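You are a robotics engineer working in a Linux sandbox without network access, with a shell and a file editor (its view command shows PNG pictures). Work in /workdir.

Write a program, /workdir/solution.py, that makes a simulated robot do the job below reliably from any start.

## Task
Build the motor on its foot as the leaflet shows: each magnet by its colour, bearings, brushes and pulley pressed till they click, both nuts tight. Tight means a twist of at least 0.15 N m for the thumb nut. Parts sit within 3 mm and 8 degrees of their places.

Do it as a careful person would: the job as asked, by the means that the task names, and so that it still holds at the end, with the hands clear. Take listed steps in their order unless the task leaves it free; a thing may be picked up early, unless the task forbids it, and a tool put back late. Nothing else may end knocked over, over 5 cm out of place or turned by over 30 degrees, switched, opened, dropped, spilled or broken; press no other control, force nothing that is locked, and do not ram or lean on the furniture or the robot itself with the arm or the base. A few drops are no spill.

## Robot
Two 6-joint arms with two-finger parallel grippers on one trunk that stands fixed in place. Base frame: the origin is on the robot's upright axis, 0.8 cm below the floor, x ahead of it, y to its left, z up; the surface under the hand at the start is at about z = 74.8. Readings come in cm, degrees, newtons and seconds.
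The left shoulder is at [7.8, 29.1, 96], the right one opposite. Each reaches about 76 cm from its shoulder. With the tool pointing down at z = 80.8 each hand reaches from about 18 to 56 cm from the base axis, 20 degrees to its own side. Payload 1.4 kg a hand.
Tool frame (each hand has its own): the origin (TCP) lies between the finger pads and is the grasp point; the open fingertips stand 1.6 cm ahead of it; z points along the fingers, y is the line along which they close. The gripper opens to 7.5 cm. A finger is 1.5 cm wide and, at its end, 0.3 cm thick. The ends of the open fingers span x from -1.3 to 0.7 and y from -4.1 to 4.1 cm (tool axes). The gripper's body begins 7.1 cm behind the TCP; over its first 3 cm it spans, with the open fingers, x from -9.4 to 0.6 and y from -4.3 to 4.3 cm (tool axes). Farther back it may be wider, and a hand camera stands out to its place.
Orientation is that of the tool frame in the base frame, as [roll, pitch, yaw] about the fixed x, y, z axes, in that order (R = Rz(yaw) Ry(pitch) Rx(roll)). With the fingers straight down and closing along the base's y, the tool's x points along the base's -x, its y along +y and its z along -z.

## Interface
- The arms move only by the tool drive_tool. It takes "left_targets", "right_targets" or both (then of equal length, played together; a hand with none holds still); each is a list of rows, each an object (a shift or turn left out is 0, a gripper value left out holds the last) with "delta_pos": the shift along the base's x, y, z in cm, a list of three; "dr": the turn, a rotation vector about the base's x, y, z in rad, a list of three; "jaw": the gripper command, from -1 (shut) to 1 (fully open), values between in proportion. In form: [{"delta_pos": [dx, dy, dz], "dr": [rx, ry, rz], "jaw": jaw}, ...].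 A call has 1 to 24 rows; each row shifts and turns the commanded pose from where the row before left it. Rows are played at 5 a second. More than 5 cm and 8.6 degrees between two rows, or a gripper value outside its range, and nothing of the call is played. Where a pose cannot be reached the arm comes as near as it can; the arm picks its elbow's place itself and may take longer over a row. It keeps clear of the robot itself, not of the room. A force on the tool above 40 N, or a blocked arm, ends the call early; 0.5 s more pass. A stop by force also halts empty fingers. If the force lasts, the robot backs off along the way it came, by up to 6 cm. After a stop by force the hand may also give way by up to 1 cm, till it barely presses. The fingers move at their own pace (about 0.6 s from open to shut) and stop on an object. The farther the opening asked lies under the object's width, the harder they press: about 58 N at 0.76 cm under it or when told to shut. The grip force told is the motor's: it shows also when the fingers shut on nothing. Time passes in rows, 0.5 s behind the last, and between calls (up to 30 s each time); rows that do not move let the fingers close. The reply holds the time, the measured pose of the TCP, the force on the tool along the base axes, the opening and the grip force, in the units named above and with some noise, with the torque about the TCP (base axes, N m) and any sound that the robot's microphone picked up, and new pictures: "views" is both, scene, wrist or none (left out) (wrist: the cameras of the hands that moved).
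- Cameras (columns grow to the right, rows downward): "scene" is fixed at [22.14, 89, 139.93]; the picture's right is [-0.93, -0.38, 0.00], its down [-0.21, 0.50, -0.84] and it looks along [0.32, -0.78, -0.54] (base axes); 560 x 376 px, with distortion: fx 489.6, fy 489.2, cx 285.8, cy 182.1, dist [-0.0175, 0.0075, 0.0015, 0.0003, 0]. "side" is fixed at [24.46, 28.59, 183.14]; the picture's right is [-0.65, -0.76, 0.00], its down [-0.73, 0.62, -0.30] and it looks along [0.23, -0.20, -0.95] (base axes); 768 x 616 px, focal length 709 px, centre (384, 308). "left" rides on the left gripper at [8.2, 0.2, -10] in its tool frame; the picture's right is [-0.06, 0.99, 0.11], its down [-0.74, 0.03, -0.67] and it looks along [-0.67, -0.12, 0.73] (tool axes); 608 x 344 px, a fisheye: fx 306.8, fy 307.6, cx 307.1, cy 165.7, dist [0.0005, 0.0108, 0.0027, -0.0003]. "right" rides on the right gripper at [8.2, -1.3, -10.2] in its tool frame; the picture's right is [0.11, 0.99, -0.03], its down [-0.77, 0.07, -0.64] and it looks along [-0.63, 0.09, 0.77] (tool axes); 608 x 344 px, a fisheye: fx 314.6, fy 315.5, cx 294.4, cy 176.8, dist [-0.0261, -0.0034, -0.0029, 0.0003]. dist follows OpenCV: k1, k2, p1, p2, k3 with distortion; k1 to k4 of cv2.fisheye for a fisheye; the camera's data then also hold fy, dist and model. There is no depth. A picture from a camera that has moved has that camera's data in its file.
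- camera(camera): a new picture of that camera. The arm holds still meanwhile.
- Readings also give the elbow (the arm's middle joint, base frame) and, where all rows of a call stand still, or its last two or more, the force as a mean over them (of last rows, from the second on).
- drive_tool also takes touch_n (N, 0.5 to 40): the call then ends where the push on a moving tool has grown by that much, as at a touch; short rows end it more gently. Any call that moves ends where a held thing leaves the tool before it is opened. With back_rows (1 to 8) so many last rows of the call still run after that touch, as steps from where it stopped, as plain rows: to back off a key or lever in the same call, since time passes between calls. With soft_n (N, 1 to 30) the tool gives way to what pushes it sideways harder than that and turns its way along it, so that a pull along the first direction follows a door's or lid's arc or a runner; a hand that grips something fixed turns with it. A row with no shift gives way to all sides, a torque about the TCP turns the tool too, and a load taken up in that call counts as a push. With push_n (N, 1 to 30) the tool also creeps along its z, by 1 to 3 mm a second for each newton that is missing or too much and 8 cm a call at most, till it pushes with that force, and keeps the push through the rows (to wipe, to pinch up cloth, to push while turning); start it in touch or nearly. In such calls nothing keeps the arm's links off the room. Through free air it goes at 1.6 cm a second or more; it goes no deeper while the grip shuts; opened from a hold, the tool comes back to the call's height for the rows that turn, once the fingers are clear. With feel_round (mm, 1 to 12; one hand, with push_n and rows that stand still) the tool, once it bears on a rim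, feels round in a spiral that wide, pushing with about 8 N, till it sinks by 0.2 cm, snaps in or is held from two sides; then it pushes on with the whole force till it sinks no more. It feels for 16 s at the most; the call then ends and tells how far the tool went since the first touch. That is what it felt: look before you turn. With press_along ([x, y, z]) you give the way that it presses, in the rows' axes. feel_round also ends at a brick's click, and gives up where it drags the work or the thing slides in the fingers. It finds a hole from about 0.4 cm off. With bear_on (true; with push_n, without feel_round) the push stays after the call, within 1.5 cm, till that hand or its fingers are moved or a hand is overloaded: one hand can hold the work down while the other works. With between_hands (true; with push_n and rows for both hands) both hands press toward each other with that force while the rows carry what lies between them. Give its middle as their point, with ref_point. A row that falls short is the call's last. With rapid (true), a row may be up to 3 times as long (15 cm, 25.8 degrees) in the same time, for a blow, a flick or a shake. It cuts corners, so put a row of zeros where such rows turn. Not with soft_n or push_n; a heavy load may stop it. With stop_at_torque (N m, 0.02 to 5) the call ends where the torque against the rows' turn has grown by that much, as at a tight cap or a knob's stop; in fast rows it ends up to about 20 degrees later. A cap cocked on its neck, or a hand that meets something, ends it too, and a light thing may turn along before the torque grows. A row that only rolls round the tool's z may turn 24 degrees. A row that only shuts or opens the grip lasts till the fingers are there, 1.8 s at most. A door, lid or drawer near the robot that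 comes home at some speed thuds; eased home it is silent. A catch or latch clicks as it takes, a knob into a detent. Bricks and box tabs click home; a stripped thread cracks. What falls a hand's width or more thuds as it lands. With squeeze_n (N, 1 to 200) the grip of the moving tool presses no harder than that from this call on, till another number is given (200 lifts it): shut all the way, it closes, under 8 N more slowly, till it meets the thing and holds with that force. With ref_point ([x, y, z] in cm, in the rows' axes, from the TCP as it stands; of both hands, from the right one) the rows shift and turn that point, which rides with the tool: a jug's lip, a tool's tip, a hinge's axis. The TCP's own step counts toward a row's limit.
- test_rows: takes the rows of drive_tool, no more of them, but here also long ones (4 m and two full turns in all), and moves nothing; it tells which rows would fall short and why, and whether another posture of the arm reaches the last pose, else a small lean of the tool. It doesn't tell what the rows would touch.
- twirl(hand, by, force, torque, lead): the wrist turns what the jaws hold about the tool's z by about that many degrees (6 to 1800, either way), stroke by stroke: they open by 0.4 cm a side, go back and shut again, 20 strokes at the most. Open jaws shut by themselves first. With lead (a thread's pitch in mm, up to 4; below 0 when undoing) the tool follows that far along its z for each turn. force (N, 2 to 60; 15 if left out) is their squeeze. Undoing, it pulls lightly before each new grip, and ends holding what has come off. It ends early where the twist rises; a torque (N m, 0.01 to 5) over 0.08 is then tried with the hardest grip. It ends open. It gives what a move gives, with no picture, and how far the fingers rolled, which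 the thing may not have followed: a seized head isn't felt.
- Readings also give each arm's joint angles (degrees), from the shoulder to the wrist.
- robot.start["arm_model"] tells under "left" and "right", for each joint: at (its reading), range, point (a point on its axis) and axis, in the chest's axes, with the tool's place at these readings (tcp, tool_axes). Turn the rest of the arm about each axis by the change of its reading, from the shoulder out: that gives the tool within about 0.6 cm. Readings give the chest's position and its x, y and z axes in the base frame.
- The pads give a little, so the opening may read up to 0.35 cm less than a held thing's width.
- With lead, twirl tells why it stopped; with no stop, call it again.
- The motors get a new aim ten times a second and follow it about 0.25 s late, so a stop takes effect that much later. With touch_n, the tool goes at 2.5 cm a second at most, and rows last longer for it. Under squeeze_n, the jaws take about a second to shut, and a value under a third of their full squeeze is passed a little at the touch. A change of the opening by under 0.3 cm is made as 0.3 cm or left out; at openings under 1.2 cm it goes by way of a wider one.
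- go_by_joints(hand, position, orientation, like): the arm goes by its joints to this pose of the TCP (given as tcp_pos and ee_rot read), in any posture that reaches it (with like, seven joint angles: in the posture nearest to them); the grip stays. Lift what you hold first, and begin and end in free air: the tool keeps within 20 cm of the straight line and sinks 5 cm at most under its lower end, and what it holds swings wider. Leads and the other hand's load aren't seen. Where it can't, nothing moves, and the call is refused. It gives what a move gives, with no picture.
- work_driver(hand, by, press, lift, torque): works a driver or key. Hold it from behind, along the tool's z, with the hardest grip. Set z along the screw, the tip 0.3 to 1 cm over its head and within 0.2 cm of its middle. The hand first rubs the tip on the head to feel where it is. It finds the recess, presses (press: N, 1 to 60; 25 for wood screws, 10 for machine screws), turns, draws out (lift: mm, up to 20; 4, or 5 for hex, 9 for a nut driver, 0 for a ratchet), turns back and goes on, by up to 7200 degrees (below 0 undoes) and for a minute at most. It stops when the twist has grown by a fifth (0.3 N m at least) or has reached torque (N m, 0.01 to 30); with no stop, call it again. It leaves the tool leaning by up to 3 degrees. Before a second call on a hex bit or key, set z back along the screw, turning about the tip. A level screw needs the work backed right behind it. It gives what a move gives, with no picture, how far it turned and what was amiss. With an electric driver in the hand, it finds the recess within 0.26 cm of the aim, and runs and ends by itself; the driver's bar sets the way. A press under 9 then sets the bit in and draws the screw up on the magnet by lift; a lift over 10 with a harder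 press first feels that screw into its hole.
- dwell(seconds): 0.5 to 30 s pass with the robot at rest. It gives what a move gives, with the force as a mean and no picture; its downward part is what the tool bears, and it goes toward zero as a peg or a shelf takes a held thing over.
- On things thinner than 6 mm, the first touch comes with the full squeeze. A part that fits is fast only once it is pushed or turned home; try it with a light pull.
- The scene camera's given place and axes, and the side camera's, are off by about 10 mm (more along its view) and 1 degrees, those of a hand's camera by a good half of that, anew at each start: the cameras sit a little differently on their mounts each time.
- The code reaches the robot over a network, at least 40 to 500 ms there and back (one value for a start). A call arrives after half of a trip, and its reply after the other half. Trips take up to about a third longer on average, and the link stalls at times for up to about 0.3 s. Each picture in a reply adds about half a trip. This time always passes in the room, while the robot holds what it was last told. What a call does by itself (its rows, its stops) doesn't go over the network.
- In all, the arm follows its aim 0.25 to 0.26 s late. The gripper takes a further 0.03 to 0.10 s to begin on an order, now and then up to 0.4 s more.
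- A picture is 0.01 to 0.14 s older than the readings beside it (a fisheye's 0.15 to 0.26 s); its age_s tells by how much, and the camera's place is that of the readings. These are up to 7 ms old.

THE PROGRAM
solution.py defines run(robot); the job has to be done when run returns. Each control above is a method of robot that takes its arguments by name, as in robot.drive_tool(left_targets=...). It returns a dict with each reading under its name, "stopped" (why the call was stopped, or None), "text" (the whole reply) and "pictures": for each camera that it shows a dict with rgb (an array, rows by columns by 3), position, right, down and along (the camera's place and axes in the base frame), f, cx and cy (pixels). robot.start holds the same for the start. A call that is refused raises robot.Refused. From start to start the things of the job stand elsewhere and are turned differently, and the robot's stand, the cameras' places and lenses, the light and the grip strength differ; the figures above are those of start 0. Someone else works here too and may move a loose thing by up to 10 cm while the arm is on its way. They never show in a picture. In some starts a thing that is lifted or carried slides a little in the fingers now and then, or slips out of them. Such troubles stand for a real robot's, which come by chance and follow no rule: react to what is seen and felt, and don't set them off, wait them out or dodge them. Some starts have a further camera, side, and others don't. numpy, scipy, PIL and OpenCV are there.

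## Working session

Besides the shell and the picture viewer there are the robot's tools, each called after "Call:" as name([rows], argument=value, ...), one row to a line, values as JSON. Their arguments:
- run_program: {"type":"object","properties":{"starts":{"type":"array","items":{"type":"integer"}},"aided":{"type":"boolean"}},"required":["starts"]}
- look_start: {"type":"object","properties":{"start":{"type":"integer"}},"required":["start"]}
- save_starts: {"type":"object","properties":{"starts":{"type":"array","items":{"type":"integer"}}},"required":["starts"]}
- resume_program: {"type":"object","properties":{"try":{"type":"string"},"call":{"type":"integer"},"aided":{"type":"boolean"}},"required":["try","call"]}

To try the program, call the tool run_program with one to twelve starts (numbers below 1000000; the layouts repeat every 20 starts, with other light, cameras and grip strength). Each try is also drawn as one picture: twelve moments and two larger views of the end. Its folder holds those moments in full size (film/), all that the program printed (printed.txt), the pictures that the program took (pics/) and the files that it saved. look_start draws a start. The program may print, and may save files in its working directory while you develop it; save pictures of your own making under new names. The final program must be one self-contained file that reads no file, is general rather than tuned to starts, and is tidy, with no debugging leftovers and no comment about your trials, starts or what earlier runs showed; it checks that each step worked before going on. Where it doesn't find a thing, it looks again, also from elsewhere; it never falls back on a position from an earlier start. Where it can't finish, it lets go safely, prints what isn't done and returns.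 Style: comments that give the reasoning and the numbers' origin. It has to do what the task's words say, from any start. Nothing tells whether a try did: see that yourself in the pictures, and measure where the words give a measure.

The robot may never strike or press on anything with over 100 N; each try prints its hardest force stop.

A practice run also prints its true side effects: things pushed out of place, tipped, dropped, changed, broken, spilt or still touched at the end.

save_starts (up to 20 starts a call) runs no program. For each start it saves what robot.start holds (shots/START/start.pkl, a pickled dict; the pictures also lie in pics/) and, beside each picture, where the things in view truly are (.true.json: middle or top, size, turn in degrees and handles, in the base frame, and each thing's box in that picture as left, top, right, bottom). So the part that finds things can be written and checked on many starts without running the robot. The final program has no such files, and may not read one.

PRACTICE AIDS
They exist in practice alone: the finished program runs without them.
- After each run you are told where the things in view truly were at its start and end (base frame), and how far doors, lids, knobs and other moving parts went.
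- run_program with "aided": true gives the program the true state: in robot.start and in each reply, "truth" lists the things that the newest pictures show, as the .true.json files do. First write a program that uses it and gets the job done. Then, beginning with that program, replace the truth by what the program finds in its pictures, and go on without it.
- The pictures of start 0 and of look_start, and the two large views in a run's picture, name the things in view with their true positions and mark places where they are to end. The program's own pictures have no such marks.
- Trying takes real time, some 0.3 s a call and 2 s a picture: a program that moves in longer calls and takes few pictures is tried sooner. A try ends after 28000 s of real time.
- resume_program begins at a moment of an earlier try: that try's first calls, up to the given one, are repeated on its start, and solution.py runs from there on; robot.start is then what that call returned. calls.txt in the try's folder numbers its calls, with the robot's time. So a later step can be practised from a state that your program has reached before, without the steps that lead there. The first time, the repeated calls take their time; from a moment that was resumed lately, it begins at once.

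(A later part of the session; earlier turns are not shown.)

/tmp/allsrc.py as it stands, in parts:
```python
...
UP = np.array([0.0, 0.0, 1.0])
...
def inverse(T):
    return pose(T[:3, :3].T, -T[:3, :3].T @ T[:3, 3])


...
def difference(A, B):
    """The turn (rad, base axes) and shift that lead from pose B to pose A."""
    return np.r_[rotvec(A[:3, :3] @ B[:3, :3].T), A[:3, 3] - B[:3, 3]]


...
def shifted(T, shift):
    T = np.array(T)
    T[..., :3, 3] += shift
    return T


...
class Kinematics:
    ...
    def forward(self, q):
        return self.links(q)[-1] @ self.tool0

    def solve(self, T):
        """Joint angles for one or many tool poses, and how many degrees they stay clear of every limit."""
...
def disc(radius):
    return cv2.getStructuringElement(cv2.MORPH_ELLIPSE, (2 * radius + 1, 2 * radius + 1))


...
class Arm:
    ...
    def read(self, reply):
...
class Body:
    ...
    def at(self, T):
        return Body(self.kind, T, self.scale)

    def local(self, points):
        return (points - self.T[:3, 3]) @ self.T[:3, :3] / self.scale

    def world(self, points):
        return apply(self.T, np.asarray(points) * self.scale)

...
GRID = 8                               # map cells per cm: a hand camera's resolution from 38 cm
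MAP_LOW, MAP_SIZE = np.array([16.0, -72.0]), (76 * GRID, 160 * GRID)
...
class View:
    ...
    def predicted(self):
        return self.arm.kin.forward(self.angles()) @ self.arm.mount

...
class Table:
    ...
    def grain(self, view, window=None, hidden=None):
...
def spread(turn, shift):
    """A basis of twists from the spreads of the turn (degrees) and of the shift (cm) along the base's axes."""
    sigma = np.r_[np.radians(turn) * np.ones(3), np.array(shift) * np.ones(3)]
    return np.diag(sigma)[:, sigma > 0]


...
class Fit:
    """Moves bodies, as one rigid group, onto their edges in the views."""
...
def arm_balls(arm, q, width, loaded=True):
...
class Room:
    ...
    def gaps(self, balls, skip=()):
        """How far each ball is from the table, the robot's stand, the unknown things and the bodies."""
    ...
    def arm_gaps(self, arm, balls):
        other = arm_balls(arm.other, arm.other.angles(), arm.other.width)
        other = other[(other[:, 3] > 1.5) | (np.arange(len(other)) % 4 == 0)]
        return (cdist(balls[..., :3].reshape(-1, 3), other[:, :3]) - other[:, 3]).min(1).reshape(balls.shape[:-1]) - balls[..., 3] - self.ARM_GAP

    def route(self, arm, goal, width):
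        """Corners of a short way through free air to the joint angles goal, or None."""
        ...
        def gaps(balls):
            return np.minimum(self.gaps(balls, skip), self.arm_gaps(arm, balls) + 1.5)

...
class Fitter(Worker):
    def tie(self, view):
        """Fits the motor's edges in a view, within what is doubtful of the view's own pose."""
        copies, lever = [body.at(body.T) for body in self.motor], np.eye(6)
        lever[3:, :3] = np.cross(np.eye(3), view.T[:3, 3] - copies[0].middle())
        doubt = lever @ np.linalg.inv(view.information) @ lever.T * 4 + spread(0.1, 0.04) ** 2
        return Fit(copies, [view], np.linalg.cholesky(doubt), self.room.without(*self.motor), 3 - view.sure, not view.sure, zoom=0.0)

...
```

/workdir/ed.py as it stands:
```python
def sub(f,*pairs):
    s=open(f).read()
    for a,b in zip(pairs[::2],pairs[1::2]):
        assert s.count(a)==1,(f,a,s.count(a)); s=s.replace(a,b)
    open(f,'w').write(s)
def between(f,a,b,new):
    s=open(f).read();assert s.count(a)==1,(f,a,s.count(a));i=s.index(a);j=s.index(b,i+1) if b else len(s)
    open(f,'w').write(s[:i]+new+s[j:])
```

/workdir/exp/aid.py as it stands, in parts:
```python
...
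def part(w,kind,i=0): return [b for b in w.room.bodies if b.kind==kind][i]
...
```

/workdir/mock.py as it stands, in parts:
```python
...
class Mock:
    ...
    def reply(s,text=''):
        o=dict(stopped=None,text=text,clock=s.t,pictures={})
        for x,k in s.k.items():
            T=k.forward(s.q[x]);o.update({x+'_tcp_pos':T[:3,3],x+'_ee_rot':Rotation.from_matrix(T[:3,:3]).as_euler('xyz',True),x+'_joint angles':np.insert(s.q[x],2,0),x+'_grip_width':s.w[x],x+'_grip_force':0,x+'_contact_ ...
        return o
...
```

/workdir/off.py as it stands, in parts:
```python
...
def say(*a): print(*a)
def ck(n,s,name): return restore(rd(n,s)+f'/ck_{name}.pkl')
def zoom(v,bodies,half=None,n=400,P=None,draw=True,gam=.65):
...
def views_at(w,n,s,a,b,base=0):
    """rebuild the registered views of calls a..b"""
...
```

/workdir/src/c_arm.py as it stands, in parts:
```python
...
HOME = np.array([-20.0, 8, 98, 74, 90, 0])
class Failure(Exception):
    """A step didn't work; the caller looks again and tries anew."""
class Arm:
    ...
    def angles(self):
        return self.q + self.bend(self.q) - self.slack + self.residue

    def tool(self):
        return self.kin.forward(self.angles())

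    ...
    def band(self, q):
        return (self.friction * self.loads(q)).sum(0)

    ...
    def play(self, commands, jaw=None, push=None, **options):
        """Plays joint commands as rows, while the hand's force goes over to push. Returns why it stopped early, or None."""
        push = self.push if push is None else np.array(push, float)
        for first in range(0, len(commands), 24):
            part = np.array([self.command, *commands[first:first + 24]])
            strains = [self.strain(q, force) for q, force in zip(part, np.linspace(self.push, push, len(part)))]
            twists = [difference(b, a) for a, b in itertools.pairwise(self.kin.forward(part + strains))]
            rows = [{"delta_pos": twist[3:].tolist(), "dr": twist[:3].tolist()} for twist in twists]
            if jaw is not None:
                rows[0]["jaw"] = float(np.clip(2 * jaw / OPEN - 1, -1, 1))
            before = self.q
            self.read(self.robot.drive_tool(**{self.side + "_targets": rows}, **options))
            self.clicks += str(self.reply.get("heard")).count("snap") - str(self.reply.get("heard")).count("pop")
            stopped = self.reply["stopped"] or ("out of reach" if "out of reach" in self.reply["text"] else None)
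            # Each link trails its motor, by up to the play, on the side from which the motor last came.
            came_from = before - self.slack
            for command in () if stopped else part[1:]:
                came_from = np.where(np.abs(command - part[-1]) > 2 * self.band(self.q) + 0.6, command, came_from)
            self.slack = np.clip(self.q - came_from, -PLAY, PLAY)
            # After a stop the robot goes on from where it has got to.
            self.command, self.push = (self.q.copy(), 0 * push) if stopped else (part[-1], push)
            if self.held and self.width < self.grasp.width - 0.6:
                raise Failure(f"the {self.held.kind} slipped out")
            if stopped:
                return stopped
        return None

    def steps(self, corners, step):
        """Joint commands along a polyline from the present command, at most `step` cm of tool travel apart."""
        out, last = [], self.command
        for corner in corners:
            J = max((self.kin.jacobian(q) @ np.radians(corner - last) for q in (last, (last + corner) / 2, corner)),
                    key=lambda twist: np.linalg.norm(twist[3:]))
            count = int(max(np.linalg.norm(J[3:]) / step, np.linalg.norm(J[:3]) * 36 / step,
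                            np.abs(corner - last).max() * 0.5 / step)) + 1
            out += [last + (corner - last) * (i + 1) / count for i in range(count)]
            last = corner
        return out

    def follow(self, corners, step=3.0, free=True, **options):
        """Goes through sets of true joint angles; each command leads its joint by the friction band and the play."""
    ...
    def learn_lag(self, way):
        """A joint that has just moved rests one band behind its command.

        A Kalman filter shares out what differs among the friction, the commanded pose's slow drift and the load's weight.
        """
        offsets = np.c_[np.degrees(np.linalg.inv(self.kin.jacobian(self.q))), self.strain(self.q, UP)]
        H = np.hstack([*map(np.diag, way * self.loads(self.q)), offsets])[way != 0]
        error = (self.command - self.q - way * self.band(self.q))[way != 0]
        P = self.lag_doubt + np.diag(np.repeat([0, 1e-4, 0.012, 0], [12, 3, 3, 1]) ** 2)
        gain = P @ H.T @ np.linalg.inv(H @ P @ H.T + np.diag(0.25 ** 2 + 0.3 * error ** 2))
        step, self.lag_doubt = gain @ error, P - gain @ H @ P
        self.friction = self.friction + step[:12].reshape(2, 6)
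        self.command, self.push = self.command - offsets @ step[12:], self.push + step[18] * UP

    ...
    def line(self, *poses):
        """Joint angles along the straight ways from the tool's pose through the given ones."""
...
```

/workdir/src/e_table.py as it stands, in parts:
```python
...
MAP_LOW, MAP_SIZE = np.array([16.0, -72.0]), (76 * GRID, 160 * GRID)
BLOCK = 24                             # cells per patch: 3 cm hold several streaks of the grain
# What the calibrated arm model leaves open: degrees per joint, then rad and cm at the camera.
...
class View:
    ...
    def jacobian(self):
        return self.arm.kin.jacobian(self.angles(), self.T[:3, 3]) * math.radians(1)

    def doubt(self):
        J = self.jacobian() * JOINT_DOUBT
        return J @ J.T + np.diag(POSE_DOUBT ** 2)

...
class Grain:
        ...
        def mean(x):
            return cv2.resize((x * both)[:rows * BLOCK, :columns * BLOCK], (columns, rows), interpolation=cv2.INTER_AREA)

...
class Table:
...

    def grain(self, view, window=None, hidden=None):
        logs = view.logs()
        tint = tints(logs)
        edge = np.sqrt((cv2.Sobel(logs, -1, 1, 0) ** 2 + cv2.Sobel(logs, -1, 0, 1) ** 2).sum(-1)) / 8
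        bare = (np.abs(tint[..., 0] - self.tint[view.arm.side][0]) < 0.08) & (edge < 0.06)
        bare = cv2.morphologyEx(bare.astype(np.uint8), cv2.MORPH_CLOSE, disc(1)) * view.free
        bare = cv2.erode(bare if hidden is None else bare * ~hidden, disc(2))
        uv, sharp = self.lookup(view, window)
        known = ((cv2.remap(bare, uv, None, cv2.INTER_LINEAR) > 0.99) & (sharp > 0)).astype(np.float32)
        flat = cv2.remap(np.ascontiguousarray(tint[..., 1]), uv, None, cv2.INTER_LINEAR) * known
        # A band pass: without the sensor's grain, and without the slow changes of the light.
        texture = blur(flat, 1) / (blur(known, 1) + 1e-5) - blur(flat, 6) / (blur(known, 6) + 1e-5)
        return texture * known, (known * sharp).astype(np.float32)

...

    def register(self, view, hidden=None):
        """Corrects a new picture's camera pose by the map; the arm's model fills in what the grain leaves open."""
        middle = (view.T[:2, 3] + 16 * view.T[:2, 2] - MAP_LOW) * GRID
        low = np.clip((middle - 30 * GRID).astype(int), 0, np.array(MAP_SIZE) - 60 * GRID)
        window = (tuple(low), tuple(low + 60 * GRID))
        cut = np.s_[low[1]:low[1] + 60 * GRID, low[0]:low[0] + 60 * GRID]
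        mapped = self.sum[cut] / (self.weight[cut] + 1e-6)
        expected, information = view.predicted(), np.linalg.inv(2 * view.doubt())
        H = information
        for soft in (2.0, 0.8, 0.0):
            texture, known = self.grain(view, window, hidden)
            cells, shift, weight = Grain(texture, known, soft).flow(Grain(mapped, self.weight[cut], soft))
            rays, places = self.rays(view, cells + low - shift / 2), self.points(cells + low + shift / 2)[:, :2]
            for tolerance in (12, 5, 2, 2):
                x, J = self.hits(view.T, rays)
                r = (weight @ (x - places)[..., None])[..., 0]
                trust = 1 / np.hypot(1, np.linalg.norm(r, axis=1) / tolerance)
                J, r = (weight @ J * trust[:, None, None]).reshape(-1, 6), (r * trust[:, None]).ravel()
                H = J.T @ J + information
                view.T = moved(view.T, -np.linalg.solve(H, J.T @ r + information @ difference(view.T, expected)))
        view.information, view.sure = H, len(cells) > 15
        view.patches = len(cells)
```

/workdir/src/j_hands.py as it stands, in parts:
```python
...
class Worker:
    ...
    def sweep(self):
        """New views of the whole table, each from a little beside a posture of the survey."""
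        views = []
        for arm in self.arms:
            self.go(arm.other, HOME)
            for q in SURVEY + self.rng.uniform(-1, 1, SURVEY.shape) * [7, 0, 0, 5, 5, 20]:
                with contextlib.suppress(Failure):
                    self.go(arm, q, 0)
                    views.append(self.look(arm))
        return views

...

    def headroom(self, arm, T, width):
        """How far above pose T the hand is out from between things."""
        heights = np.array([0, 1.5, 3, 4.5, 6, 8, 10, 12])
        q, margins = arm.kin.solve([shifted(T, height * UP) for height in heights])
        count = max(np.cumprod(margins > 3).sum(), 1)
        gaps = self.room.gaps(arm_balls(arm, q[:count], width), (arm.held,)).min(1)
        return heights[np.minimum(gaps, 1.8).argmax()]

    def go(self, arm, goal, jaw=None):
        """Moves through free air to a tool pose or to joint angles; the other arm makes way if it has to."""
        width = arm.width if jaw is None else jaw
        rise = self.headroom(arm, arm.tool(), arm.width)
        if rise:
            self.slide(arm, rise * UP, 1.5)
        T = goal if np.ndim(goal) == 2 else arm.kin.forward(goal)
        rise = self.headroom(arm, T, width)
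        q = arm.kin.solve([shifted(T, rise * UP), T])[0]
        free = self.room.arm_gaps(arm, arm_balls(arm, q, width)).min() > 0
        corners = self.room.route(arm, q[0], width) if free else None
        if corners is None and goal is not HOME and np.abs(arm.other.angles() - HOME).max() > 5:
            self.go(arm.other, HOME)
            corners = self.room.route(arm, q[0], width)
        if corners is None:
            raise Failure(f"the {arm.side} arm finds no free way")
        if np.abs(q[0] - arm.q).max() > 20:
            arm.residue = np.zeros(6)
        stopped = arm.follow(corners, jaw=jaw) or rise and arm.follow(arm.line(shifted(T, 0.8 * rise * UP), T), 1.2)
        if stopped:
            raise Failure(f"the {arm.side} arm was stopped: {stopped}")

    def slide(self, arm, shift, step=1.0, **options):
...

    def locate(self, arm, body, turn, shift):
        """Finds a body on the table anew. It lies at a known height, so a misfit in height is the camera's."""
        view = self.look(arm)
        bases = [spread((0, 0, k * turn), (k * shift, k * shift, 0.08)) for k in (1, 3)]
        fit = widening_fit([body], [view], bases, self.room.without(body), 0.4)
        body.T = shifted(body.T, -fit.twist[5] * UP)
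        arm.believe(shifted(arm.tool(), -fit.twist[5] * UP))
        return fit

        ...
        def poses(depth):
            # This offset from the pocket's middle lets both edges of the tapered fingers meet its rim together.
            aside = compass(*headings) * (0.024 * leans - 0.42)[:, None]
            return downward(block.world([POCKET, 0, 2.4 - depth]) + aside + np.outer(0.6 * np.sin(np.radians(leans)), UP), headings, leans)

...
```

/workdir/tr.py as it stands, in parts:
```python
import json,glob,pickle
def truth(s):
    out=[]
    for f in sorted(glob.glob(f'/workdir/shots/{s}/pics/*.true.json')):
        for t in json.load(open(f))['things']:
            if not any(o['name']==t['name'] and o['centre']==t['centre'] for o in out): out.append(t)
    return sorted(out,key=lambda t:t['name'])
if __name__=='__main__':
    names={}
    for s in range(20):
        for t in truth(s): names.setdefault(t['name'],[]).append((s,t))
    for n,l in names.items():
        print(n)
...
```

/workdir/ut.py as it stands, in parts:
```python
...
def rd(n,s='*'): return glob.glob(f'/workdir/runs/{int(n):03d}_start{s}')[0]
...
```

```bash
cd /workdir; cat > t_.py <<'E'
from off import *
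def xcorr(tb,view):
    middle = (view.T[:2, 3] + 16 * view.T[:2, 2] - MAP_LOW) * GRID
    low = np.clip((middle - 30 * GRID).astype(int), 0, np.array(MAP_SIZE) - 60 * GRID)
    window = (tuple(low), tuple(low + 60 * GRID))
    cut = np.s_[low[1]:low[1] + 60 * GRID, low[0]:low[0] + 60 * GRID]
    mapped = tb.sum[cut] / (tb.weight[cut] + 1e-6)
    t,k=tb.grain(view,window)
    c=cv2.matchTemplate(np.pad(mapped,20),t*k,cv2.TM_CCORR_NORMED)
    return (np.array(cv2.minMaxLoc(c)[3])-20)/GRID,c.max(),c[20,20]
for s,a,b in ((5,1660,1826),(3,1575,1700)):
    w=ck(30,s,'13')
    for v in views_at(w,30,s,a,b):
        T=v.T;d=difference(v.T,v.predicted())*[57,57,57,1,1,1];r1=xcorr(w.table,v);v.T=v.predicted()
        r=xcorr(w.table,v)
        print(v.call,v.arm.side[0],v.q.round(0),v.patches,d.round(1),r[0],'%.2f %.2f'%r[1:],r1[0],'%.2f'%r1[1])
E
export OMP_NUM_THREADS=1; python3 t_.py | sed 's/  */ /g' | head -40
```

```text
1666 r [ 42. 58. 48. 78. 88. -17.] 90 [-0.8 -0.3 0.4 0.1 0.2 -0.2] [ 0.12 -0.12] 0.31 0.30 [0. 0.] 0.37
1671 l [52. 38. 82. 53. 88. -9.] 48 [ 0.8 -0.2 -0.4 0.7 0.5 -0. ] [0.75 0.62] 0.51 -0.03 [ 0. -0.25] 0.52
1686 l [ 58. 24. 103. 47. 86. -113.] 3 [-0.2 -0.1 0.1 0.1 -0. 0.1] [1. 0.62] 0.41 -0.09 [0.88 0.75] 0.38
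1688 l [52. 38. 82. 53. 88. -8.] 114 [ 0.5 -0.1 -1.3 0.8 0.1 -0.2] [0.62 0.25] 0.40 0.02 [0. 0.] 0.53
1704 l [ 57. 24. 103. 46. 87. -112.] 2 [-0.1 -0. 0. 0. -0. 0. ] [1. 0.5] 0.42 -0.08 [1. 0.62] 0.41
1706 l [53. 38. 82. 53. 87. -8.] 114 [ 0.5 -0.2 -0.8 0.8 0.1 -0.2] [0.75 0.25] 0.45 -0.04 [0. 0.] 0.52
1722 l [ 58. 24. 104. 46. 87. -112.] 3 [-0.3 -0.1 0.1 0. -0.1 0.1] [1. 0.5] 0.42 -0.09 [1. 0.75] 0.39
1724 l [53. 38. 82. 54. 88. -8.] 109 [ 0.6 -0.3 -0.9 0.8 0.1 -0.4] [0.75 0.38] 0.44 -0.01 [-0.12 -0.12] 0.51
1741 l [ 58. 23. 104. 46. 87. -112.] 2 [-0.2 -0.1 0. 0. -0.1 0.1] [1. 0.5] 0.42 -0.09 [1. 0.62] 0.40
1743 l [52. 38. 82. 53. 87. -8.] 115 [ 0.6 -0.2 -0.9 0.8 0.1 -0.2] [0.62 0.25] 0.44 -0.00 [0. 0.] 0.52
1763 l [ 58. 24. 104. 45. 87. -113.] 1 [-0.2 -0.1 0.1 0. -0. 0.1] [1.12 0.5 ] 0.42 -0.09 [1. 0.62] 0.40
1765 l [53. 38. 82. 54. 87. -8.] 117 [ 0.6 -0.2 -0.9 0.8 0.1 -0.3] [0.75 0.25] 0.44 -0.02 [0. 0.] 0.52
1782 l [ 58. 23. 104. 45. 87. -112.] 1 [-0.2 -0.1 0.1 0. -0. 0.1] [1. 0.5] 0.42 -0.09 [1. 0.75] 0.41
1784 l [52. 38. 82. 54. 87. -8.] 117 [ 0.6 -0.2 -1. 0.8 0.1 -0.3] [0.75 0.25] 0.43 -0.02 [0. 0.] 0.52
1805 l [ 58. 24. 104. 45. 87. -113.] 2 [-0.3 -0.1 0. 0. -0.1 0.1] [1. 0.5] 0.41 -0.09 [1. 0.75] 0.40
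1807 l [52. 38. 82. 54. 87. -8.] 112 [ 0.6 -0.1 -1. 0.8 0.1 -0.1] [0.75 0.25] 0.43 -0.02 [0. 0.] 0.52
1825 l [ 58. 23. 105. 45. 87. -112.] 1 [-0.2 -0.1 0.1 0. -0. 0.1] [1.12 0.62] 0.40 -0.09 [1. 0.75] 0.39
1576 l [45. 29. 97. 53. 90. -6.] 93 [ 0.9 -0.2 0.3 0.1 0.1 0. ] [0.25 0.5 ] 0.48 0.23 [0. 0.] 0.50
1592 l [ 51. 17. 114. 48. 89. -105.] 103 [ 0.9 -0.6 0.2 0.1 0.1 -0.1] [0.5 0.5] 0.49 0.06 [0. 0.] 0.57
1594 l [45. 29. 96. 54. 90. -5.] 95 [ 0.7 -0.3 -0. 0.2 -0.1 -0.1] [0.25 0.38] 0.47 0.22 [0. 0.] 0.50
1605 l [ 51. 17. 114. 49. 89. -105.] 104 [ 0.8 -0.7 0.2 0.1 0. -0.1] [0.5 0.38] 0.51 0.03 [0. 0.] 0.57
1607 l [45. 29. 96. 54. 89. -5.] 96 [ 0.8 -0.5 0.1 0.2 -0. -0.1] [0.38 0.38] 0.48 0.13 [0. 0.] 0.50
1618 l [ 51. 17. 114. 49. 90. -105.] 104 [ 0.8 -0.7 0.1 0.1 0. -0.1] [0.5 0.38] 0.51 0.04 [0. 0.] 0.56
1620 l [45. 29. 96. 54. 89. -6.] 95 [ 0.8 -0.5 0. 0.2 -0. -0.1] [0.5 0.38] 0.47 0.07 [0. 0.] 0.50
1642 l [ 51. 17. 114. 49. 89. -105.] 106 [ 0.8 -0.6 0. 0.1 0. -0.1] [0.5 0.38] 0.51 0.06 [0. 0.] 0.56
1644 l [45. 29. 96. 54. 89. -5.] 100 [ 0.8 -0.5 0.1 0.2 -0. -0.1] [0.38 0.38] 0.48 0.14 [0. 0.] 0.50
1655 l [ 50. 17. 114. 49. 90. -105.] 104 [ 0.8 -0.7 0. 0.1 -0. -0.1] [0.5 0.38] 0.52 0.04 [0. 0.] 0.57
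1657 l [45. 30. 96. 54. 90. -6.] 94 [ 0.7 -0.4 0.1 0.2 -0.1 -0.1] [0.38 0.38] 0.48 0.17 [0. 0.] 0.50
1674 l [ 51. 17. 114. 49. 89. -105.] 102 [ 0.9 -0.6 0.2 0.2 0.1 -0.1] [0.5 0.62] 0.49 -0.04 [0. 0.] 0.56
1676 l [45. 29. 96. 54. 90. -5.] 97 [ 0.6 -0.4 -0. 0.2 -0.1 -0.1] [0.38 0.25] 0.48 0.21 [0. 0.] 0.50
1687 l [ 50. 17. 114. 48. 89. -105.] 105 [ 0.8 -0.7 0.1 0.1 0. -0.1] [0.5 0.38] 0.51 0.04 [0. 0.] 0.57
1689 l [45. 30. 96. 54. 89. -5.] 95 [ 0.8 -0.5 -0. 0.2 -0.1 -0.1] [0.38 0.38] 0.48 0.15 [0. 0.] 0.50
```

```bash
cd /workdir; cat > t_.py <<'E'
from off import *
w=ck(30,3,'13');M=w.motor
for b in M: print(b.kind,M[0].local(b.T[:3,3]).round(2),(b.T[:2,2]*57).round(1))
print(w.scale,M[0].T[:3,3],w.table.z)
ims=[]
for v in views_at(w,30,3,1590,1608):
    fit=w.tie(v);print(v.call,'%.2f'%fit.support,fit.twist*[57,57,57,1,1,1])
    v.T=inverse(fit.change)@v.T
    ims.append(zoom(v,M,half=6,n=480,P=M[0].world([0,0,9])))
    f2=Fit([b.at(b.T) for b in M],[v],spread(1,.3),rounds=6,zoom=0);print('   wide %.2f'%f2.support,f2.twist*[57,57,57,1,1,1])
cv2.imwrite('/tmp/a.png',np.hstack(ims))
E
export OMP_NUM_THREADS=1; python3 t_.py | sed 's/  */ /g' | head -40
```

```text
foot [0. 0. 0.] [ 0. -0.]
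bearing [ 0. -0. 1.73] [ 0. -0.]
red magnet [0. 0.09 1.72] [-0.1 -2.2]
blue magnet [ 0.01 -0.04 1.63] [-0.3 -0.7]
armature [0. 0. 1.81] [0.6 0.5]
spacer [ 0. -0. 6.88] [ 0. -0.]
can [-0.04 0.03 1.59] [ 0.3 -0. ]
shield [-0.19 0.08 7.84] [-0.2 -0.6]
bearing [-0.19 0.07 8.68] [-0.2 -0.6]
brush [-0.19 2.04 7.04] [-0.2 -0.6]
brush [-0.19 -1.86 7.01] [-0.2 -0.6]
nut [ 3.9 -0. 8.84] [ 0. -0.]
nut [-3.9 -0. 8.73] [ 0. -0.]
0.9984181759604931 [35.03 6.31 73.09] 73.0882093564629
1592 0.33 [ 0.09 -0.04 -0.01 -0.01 -0.01 0.03]
 wide 0.38 [ 0.48 1.18 -0.96 -0.08 0.04 0.06]
1594 0.34 [ 0.14 0.1 0. -0.11 0.05 0.01]
 wide 0.39 [-0.07 0.59 -0.43 -0.19 0.07 0.25]
1605 0.34 [ 0.08 -0.02 -0. -0.02 -0.02 0.02]
 wide 0.38 [ 0.66 1.64 -0.8 -0.1 0.04 0.03]
1607 0.35 [ 0.13 0.1 -0. -0.11 0.05 0.01]
 wide 0.38 [ 0.35 0.65 -0.34 0.02 -0.02 -0.12]
```

View /tmp/a.png

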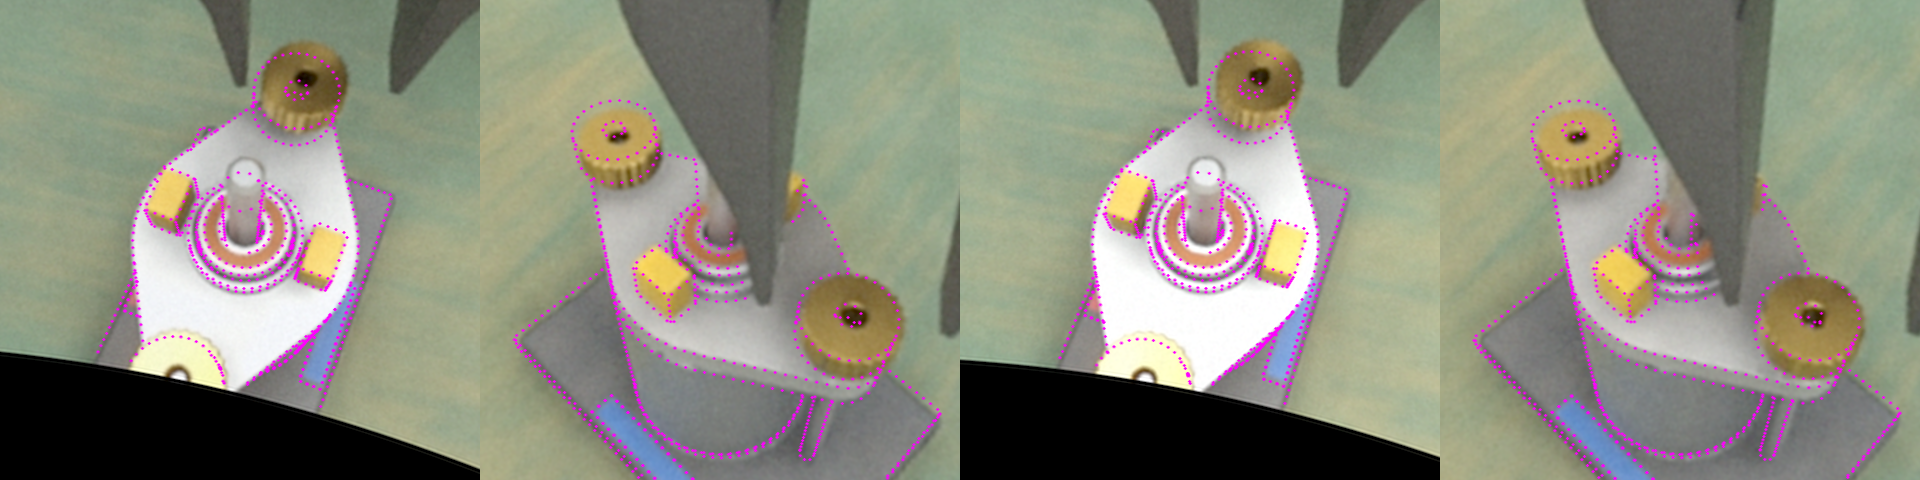

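```bash
cd /workdir; grep -n 'hidden' src/e_table.py; grep -n 'register(' src/*.py exp/mockx.py mock.py; python3 - <<'E'
from ed import *
sub('src/e_table.py',
"def grain(self, view, window=None, hidden=None):","def grain(self, view, window=None):",
"bare = cv2.erode(bare if hidden is None else bare * ~hidden, disc(2))","bare = cv2.erode(bare, disc(2))",
"def register(self, view, hidden=None):","def register(self, view):",
"""        expected, information = view.predicted(), np.linalg.inv(2 * view.doubt())
        H = information
""","""        # Far from the survey's postures the model is off by up to a centimetre, more than a streak of the grain is wide.
        expected, information = view.predicted(), np.linalg.inv(LOOSE * view.doubt())
        match = cv2.matchTemplate(np.pad(mapped, 3 * GRID), np.multiply(*self.grain(view, window)), cv2.TM_CCORR_NORMED)
        if match.max() > 5 * match.std():
            view.T = shifted(view.T, np.r_[np.array(cv2.minMaxLoc(match)[3]) / GRID - 3, 0])
        view.match = match.max(), match.max() / (match.std() + 1e-9)
""",
"self.grain(view, window, hidden)","self.grain(view, window)",
"BLOCK = 24 ","LOOSE = 6\nBLOCK = 24 ")
E
cat > t_.py <<'E'
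import off
from off import *
R={2:[],6:[],20:[]}
for s in (3,4,5,6,8,10):
    S=open(rd(30,s)+'/say.txt').read().split('\n');c={l.split()[-1]:int(l.split()[0][1:]) for l in S if 'CHECKPOINT' in l}
    for k in ('02','06','09'):
        w=ck(30,s,k);k2='%02d'%(int(k)+1)
        calls=sorted({int(l.split()[0][1:]) for l in S if ('vague' in l or 'aimed' in l) and c[k]<int(l.split()[0][1:])<c[k2]})[:2]
        for n in calls:
          for v in views_at(w,30,s,n,n):
            out=[]
            for L in R:
                off.LOOSE=L;v.T=v.predicted();w.table.register(v);f=w.tie(v)
                d=np.linalg.norm(f.twist[3:]);R[L].append((d,np.linalg.norm(f.twist[:3])*57,f.support));out+=['%.2f/%.2f'%(d,f.support)]
            if v.patches<50 or v.match[1]<6: print(s,n,v.patches,'%.2f %.1f'%v.match,*out)
for L in R: print(L,np.mean(R[L],0).round(3).tolist(),len(R[L]))
E
export OMP_NUM_THREADS=1; time python3 t_.py | sed 's/  */ /g' | head -40
```

```text
128:    def grain(self, view, window=None, hidden=None):
134:        bare = cv2.erode(bare if hidden is None else bare * ~hidden, disc(2))
244:    def register(self, view, hidden=None):
254:            texture, known = self.grain(view, window, hidden)
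src/e_table.py:244:    def register(self, view, hidden=None):
src/j_hands.py:29:        self.table.register(view)
3 240 48 0.47 4.1 0.03/0.39 0.04/0.39 0.21/0.22
3 251 0 0.12 3.9 0.43/0.28 0.42/0.26 0.73/0.33
3 886 47 0.34 4.8 0.03/0.41 0.03/0.41 0.03/0.41
3 897 112 0.56 4.3 0.04/0.31 0.04/0.31 0.04/0.31
3 1064 21 0.57 4.6 0.24/0.38 0.39/0.26 0.43/0.20
3 1082 0 0.04 2.9 0.45/0.34 0.45/0.34 0.37/0.34
4 322 70 0.42 4.7 0.01/0.36 0.01/0.36 0.02/0.36
4 330 57 0.31 4.5 0.06/0.45 0.06/0.45 0.05/0.45
4 883 61 0.38 5.0 0.04/0.42 0.04/0.42 0.04/0.42
4 888 87 0.49 4.5 0.05/0.35 0.05/0.35 0.05/0.35
4 1131 45 0.36 4.5 0.02/0.43 0.02/0.43 0.02/0.43
4 1144 56 0.25 4.5 0.06/0.42 0.05/0.42 0.07/0.42
5 303 8 0.48 4.9 0.05/0.49 0.14/0.49 0.26/0.49
5 315 7 0.24 3.9 0.13/0.09 0.28/0.19 1.04/0.26
5 757 28 0.46 5.0 0.05/0.43 0.05/0.43 0.24/0.40
5 812 105 0.45 4.0 0.07/0.29 0.07/0.29 0.07/0.29
5 1047 94 0.37 4.0 0.09/0.36 0.09/0.36 0.09/0.36
5 1079 0 0.07 4.3 0.41/0.51 0.43/0.53 0.43/0.54
6 225 32 0.33 4.7 0.08/0.47 0.08/0.48 0.18/0.47
6 232 55 0.29 5.0 0.05/0.21 0.05/0.20 0.05/0.20
6 567 47 0.30 4.5 0.01/0.48 0.01/0.48 0.03/0.47
6 571 86 0.38 4.7 0.06/0.29 0.06/0.29 0.06/0.29
6 824 119 0.59 4.4 0.05/0.51 0.07/0.51 0.09/0.51
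6 828 0 0.06 3.5 0.18/0.41 0.18/0.41 0.51/0.40
8 256 26 0.18 4.5 0.08/0.34 0.09/0.34 0.07/0.34
8 273 0 0.32 4.3 0.06/0.26 0.51/0.28 0.51/0.29
8 1062 38 0.25 4.5 0.08/0.35 0.08/0.35 0.09/0.35
8 1099 124 0.51 4.5 0.04/0.35 0.04/0.35 0.04/0.35
8 1758 141 0.52 4.8 0.10/0.46 0.10/0.46 0.10/0.46
8 1767 0 0.10 3.5 0.42/0.40 0.42/0.40 0.42/0.41
10 295 60 0.36 4.4 0.07/0.43 0.07/0.43 0.08/0.43
10 331 59 0.25 5.0 0.09/0.22 0.08/0.22 0.08/0.22
10 641 74 0.42 4.2 0.05/0.37 0.06/0.37 0.06/0.37
10 668 99 0.37 4.2 0.03/0.31 0.03/0.31 0.04/0.31
10 970 91 0.39 4.3 0.07/0.54 0.07/0.54 0.06/0.54
10 1045 0 0.00 0.0 0.27/0.39 0.28/0.39 0.28/0.39
2 [0.112, 0.197, 0.374] 36
6 [0.137, 0.295, 0.375] 36
20 [0.192, 0.362, 0.371] 36
real	0m30.698s
user	0m30.821s
sys	0m0.692s
```

```bash
cd /workdir; sed -i 's/if match.max() > 5 \* match.std():/if match.max() > 0.17:                                      # by chance it reaches about 0.1/' src/e_table.py; sed -i 's/if v.patches<50 or v.match\[1\]<6:/if v.patches<30:/' t_.py; export OMP_NUM_THREADS=1; python3 t_.py | sed 's/  */ /g' | head -40
```

```text
3 251 0 0.12 3.9 0.43/0.28 0.42/0.26 0.73/0.33
3 1082 0 0.04 2.9 0.45/0.34 0.45/0.34 0.37/0.34
5 1079 0 0.07 4.3 0.41/0.51 0.43/0.53 0.43/0.54
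6 828 0 0.06 3.5 0.18/0.41 0.18/0.41 0.51/0.40
8 256 24 0.18 4.5 0.07/0.34 0.06/0.34 0.06/0.34
8 1767 0 0.10 3.5 0.42/0.40 0.42/0.40 0.42/0.41
10 1045 0 0.00 0.0 0.27/0.39 0.28/0.39 0.28/0.39
2 [0.104, 0.182, 0.378] 36
6 [0.104, 0.204, 0.379] 36
20 [0.119, 0.199, 0.381] 36
```

```bash
cd /workdir; python3 - <<'E'
from ed import *
import re
sub('src/e_table.py',"LOOSE = 6\n","","LOOSE * view","4 * view","        view.match = match.max(), match.max() / (match.std() + 1e-9)\n","",
    "        view.patches = len(cells)","        view.patches = len(cells)  # dbg")
sub('src/c_arm.py',
"""            # After a stop the robot goes on from where it has got to.
            self.command, self.push = (self.q.copy(), 0 * push) if stopped else (part[-1], push)
""","""            self.command, self.push = part[-1], push
            # After a stop the robot goes on from where both hands are; short of reach, from where this one has got to.
            for arm in (self, self.other)[:bool(stopped) + bool(self.reply["stopped"])]:
                arm.read(self.reply)
                arm.command, arm.push = arm.q.copy(), np.zeros(3)
""",
"""            if stopped:
                return stopped
""","""            if "the other arm" in self.reply["text"]:
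                raise Failure("the arms are in each other's way")
            if stopped:
                return stopped
""",
"""            J = max((self.kin.jacobian(q) @ np.radians(corner - last) for q in (last, (last + corner) / 2, corner)),
                    key=lambda twist: np.linalg.norm(twist[3:]))
            count = int(max(np.linalg.norm(J[3:]) / step, np.linalg.norm(J[:3]) * 36 / step,
                            np.abs(corner - last).max() * 0.5 / step)) + 1
""","""            twists = np.array([self.kin.jacobian(q) @ np.radians(corner - last) for q in np.linspace(last, corner, 5)])
            turn, shift = np.linalg.norm(twists.reshape(-1, 2, 3), axis=2).max(0)
            # A row may hold 5 cm and 0.15 rad, so a radian counts for 36 cm with a little to spare.
            count = int(max(shift, 36 * turn, 0.5 * np.abs(corner - last).max()) / step) + 1
""",
"""        P = self.lag_doubt + np.diag(np.repeat([0, 1e-4, 0.012, 0], [12, 3, 3, 1]) ** 2)
""","""        # In free air no joint rests far outside its band; if one seems to, the commanded pose isn't what it is taken for.
        astray = max((np.abs(self.command - self.q) - self.band(self.q)).max() - 1.0, 0)
        P = self.lag_doubt + np.diag(np.repeat([0, 1e-4 + 0.01 * astray, 0.012 + 0.5 * astray, 0], [12, 3, 3, 1]) ** 2)
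""")

between('src/j_hands.py',"    def headroom(self","    def locate(self",'''    def headroom(self, arm, T, width, polite=False):
        """How far above pose T the hand is out from between things; if polite, it stays short of the other arm."""
        heights = np.array([0, 1.5, 3, 4.5, 6, 8, 10, 12])
        q, margins = arm.kin.solve([shifted(T, height * UP) for height in heights])
        balls = arm_balls(arm, q, width)
        apart = self.room.arm_gaps(arm, balls).min(1)
        count = max(np.cumprod((margins > 3) & ((apart >= min(apart[0], 0.5)) | (not polite))).sum(), 1)
        return heights[np.minimum(self.room.gaps(balls[:count], (arm.held,)).min(1), 1.8).argmax()]

    def go(self, arm, goal, jaw=None, polite=False):
        """Moves through free air to a tool pose or to joint angles. Unless it is polite, the other arm makes way for it."""
        width = arm.width if jaw is None else jaw
        rise = self.headroom(arm, arm.tool(), arm.width, polite)
        if rise:
            self.glide(arm, shifted(arm.tool(), rise * UP), step=1.5, polite=polite)
        T = goal if np.ndim(goal) == 2 else arm.kin.forward(goal)
        rise = self.headroom(arm, T, width, polite)
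        q = arm.kin.solve([shifted(T, rise * UP), T])[0]
        free = self.room.arm_gaps(arm, arm_balls(arm, q, width)).min() > 0.5
        corners = self.room.route(arm, q[0], width) if free else None
        if corners is None and not polite:
            self.park(arm.other)
            corners = self.room.route(arm, q[0], width)
        if corners is None:
            raise Failure(f"the {arm.side} arm finds no free way")
        if np.abs(q[0] - arm.q).max() > 20:
            arm.residue = np.zeros(6)
        stopped = arm.follow(corners, jaw=jaw) or rise and arm.follow(arm.line(shifted(T, 0.8 * rise * UP), T), 1.2)
        if stopped:
            raise Failure(f"the {arm.side} arm was stopped: {stopped}")

    def park(self, arm):
        if np.abs(arm.angles() - HOME).max() > 5:
            self.go(arm, HOME, polite=True)

    def glide(self, arm, *poses, step=0.7, polite=False, **options):
        """Moves along straight lines through tool poses. Returns why it stopped early, or None."""
        corners = arm.line(*poses)
        if not polite and self.room.arm_gaps(arm, arm_balls(arm, np.array(corners), arm.width)).min() < 0.5:
            self.park(arm.other)
        return arm.follow(corners, step, **options)

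    def slide(self, arm, shift, step=1.0, **options):
        return self.glide(arm, shifted(arm.tool(), shift), step=step, **options)

''')
for f in ('src/j_hands.py','src/k_fitter.py','src/m_job.py'):
    out=[]
    for l in open(f).read().split('\n'):
        m=re.match(r'^(\s+(?:stopped = )?)arm\.follow\(arm\.line\((.*)\), ([0-9.]+)((?:, free=.*)?)\)$',l)
        if m: l=f"{m[1]}self.glide(arm, {m[2]}{'' if m[3] in ('0.7','0.8','0.6') else ', step='+m[3]}{m[4]})";print(l)
        l=l.replace('self.go(arm.other, HOME)','self.park(arm.other)')
        out.append(l)
    open(f,'w').write('\n'.join(out))
E
grep -n 'arm.line\|HOME' src/*.py | cut -c1-150; cat src/l_drag.py | head -80
```

```text
        self.glide(arm, shifted(T, (rise - 1.3) * UP), step=1.0)
        self.glide(arm, shifted(T, 0.2 * UP))
            self.glide(arm, T, free=depth < 0)
            self.glide(arm, shifted(block.T @ T, rise * UP))
        self.glide(arm, shifted(T, body.middle() + 0.3 * UP))
        self.glide(arm, shifted(T, 0.5 * UP))
                self.glide(arm, shifted(T, 1.3 * UP), shifted(T, 0.5 * way), free=height > 0.15)
        self.glide(arm, *(shifted(gate() @ inverse(arm.hold), height * UP) for height in (1.3, 0.7)))
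        self.glide(arm, shifted(T, 1.3 * UP), shifted(T, 0.5 * UP))
            stopped = self.glide(arm, *drag.way[1:] @ inverse(arm.hold), step=1.2, free=False)
        self.glide(arm, shifted(seat() @ inverse(arm.hold), 7.3 * self.scale * UP), step=1.2)
                self.glide(arm, T)
src/c_arm.py:15:HOME = np.array([-20.0, 8, 98, 74, 90, 0])
src/g_room.py:128:            found += [q + (HOME - q) * rng.uniform(0, 1, 6) * [rng.uniform(), 1, 1, 1, 1, 1] for _ in range(14)]
src/j_hands.py:41:            arm.follow([HOME], 4.0, jaw=OPEN)
src/j_hands.py:146:        stopped = arm.follow(corners, jaw=jaw) or rise and arm.follow(arm.line(shifted(T, 0.8 * rise * UP), T), 1.2)
src/j_hands.py:151:        if np.abs(arm.angles() - HOME).max() > 5:
src/j_hands.py:152:            self.go(arm, HOME, polite=True)
src/j_hands.py:156:        corners = arm.line(*poses)
src/m_job.py:259:                self.go(arm, HOME)


# ---------------------------------------------------------------- bringing the foot within reach

# Balls that cover the foot's plate, and the room above it that the hands need to set the magnets.
PLATE = np.array([[x, y, 1, 3.8] for x in (-4, 0, 4) for y in (-2, 2)], float)
ELBOW_ROOM = string_of_balls([0, -7, 15], [0, 7, 15], 7.5)
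# How unwelcome it is to move a thing out of the way: the armature stands on the end of its shaft, the block isn't ours to move.
BOTHER = {"armature": 6.0, "block": 100.0}


def awkwardness(arms, T, limit=np.inf):
    """How poor a place is for building. With the tool down an arm reaches 42 cm easily and turns a nut at 44.5 cm.

    The magnets are set best when the studs' line points ahead; limit caps what counts of that.
    """
    reach = cdist([arm.kin.base[:2] for arm in arms], apply(T, np.outer([0, STUD, -STUD], [1, 0, 0]))[:, :2])
    askew = math.degrees(math.asin(min(abs(T[1, 0]), 1)))
    return (max(reach[:, 0].max() - 42, 0) / 4) ** 2 + 2 * max(reach.min(0).max() - 44.5, 0) ** 2 + min((askew / 25) ** 2, limit)


def in_the_way(bodies, balls):
    """The bodies that balls run into as they move; the first axis of balls is their way."""
    found = []
    for body in bodies:
        gaps = (body.distance(balls[..., :3], 9) - balls[..., 3]).min(1) - (1.5 if body.kind == "armature" else 0)
        if gaps.min() < min(0, gaps[0] - 0.2):
            found.append(body)
    return found


class Drag:
    """The best way to slide the foot, which is too heavy for the soft wrists to carry level, to a place for building."""

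    def __init__(self, room, arms, foot, limit, rng):
        self.room, self.foot, self.cost = room, foot, np.inf
        grasps = [grasp for arm in arms for grasp in self.grasps(arm, rng)]
        ways = []
        for x, y, turn in itertools.product((33, 35, 38, 41), range(-15, 16, 3), range(0, 360, 15)):
            twist = difference(pose(about(UP, turn), [x, y, foot.T[2, 3]]), foot.T)
            if abs(twist[2]) < 1.8:
                # The foot turns late, when it has left its neighbours behind.
                way = np.array([moved(foot.T, twist * np.repeat([share ** 2, share], 3)) for share in np.linspace(0, 1, 8)])
                ways.append((awkwardness(arms, way[-1], limit) + np.linalg.norm(twist[3:]) / 20 + abs(twist[2]) / 2, way))
        for cost, way in sorted(ways, key=lambda pair: pair[0]):
            if cost < self.cost:
                self.consider(way, cost, grasps)
        if self.cost > BOTHER["block"]:
            raise Failure("the foot can't be brought within reach")

    def grasps(self, arm, rng):
        """A few grasps for each pinch, with their costs."""
        poses, rows = trial_grasps(self.foot, 0.0, rng, 1500)
        costs = reach_cost(self.room, arm, poses) + (lean(poses) / 60) ** 2
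        for chosen in np.split(np.arange(len(poses)), 3):
            chosen = chosen[np.isfinite(costs[chosen])][:60]
            if len(chosen):
                costs[chosen] += crowding(self.room, arm, poses[chosen], rows[chosen, 0] + 1.2, self.foot, self.foot.T) / 2
                for k in chosen[np.isfinite(costs[chosen])][:16]:
                    yield costs[k], rows[k, 1] > 0, Grasp(arm, self.foot, inverse(poses[k]) @ self.foot.T, rows[k, 0], rows[k, 0] + 1.2, rows[k, 2:])

    def consider(self, way, cost, grasps):
        others, plate = self.room.without(self.foot), placed(way, PLATE * self.foot.scale)
        above = placed(way[-1], ELBOW_ROOM)
        swept = set(in_the_way(others, plate)) | {body for body in others if (body.distance(above[:, :3], 9) < above[:, 3]).any()}
        turn = abs(difference(way[-1], way[0])[2])
        # A stud may turn in the fingers, so it suits ways without much of a turn.
        for extra, grasp in sorted(((extra + by_stud * (0.5 + 4 * turn), grasp) for extra, by_stud, grasp in grasps), key=lambda pair: pair[0]):
            if cost + extra + sum(BOTHER.get(body.kind, 1.0) for body in swept) >= self.cost:
                break
            arm = grasp.arm
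            q, margins = arm.kin.solve([*way, shifted(way[-1], 6 * UP)] @ inverse(grasp.hold))
            if margins.min() > 6:
                hand = swollen(arm, arm_balls(arm, q, grasp.opening))
                blockers = swept.union(in_the_way(others, hand + [0, 0, 0, 0.7]))
                total = cost + extra + sum(BOTHER.get(body.kind, 1.0) for body in blockers)
                if total < self.cost and self.room.gaps(hand, self.room.bodies).min() > 0:
                    self.cost, self.grasp, self.way, self.angles, self.blockers = total, grasp, way, q, blockers
                    self.balls = np.vstack([*plate, *hand, above])
```

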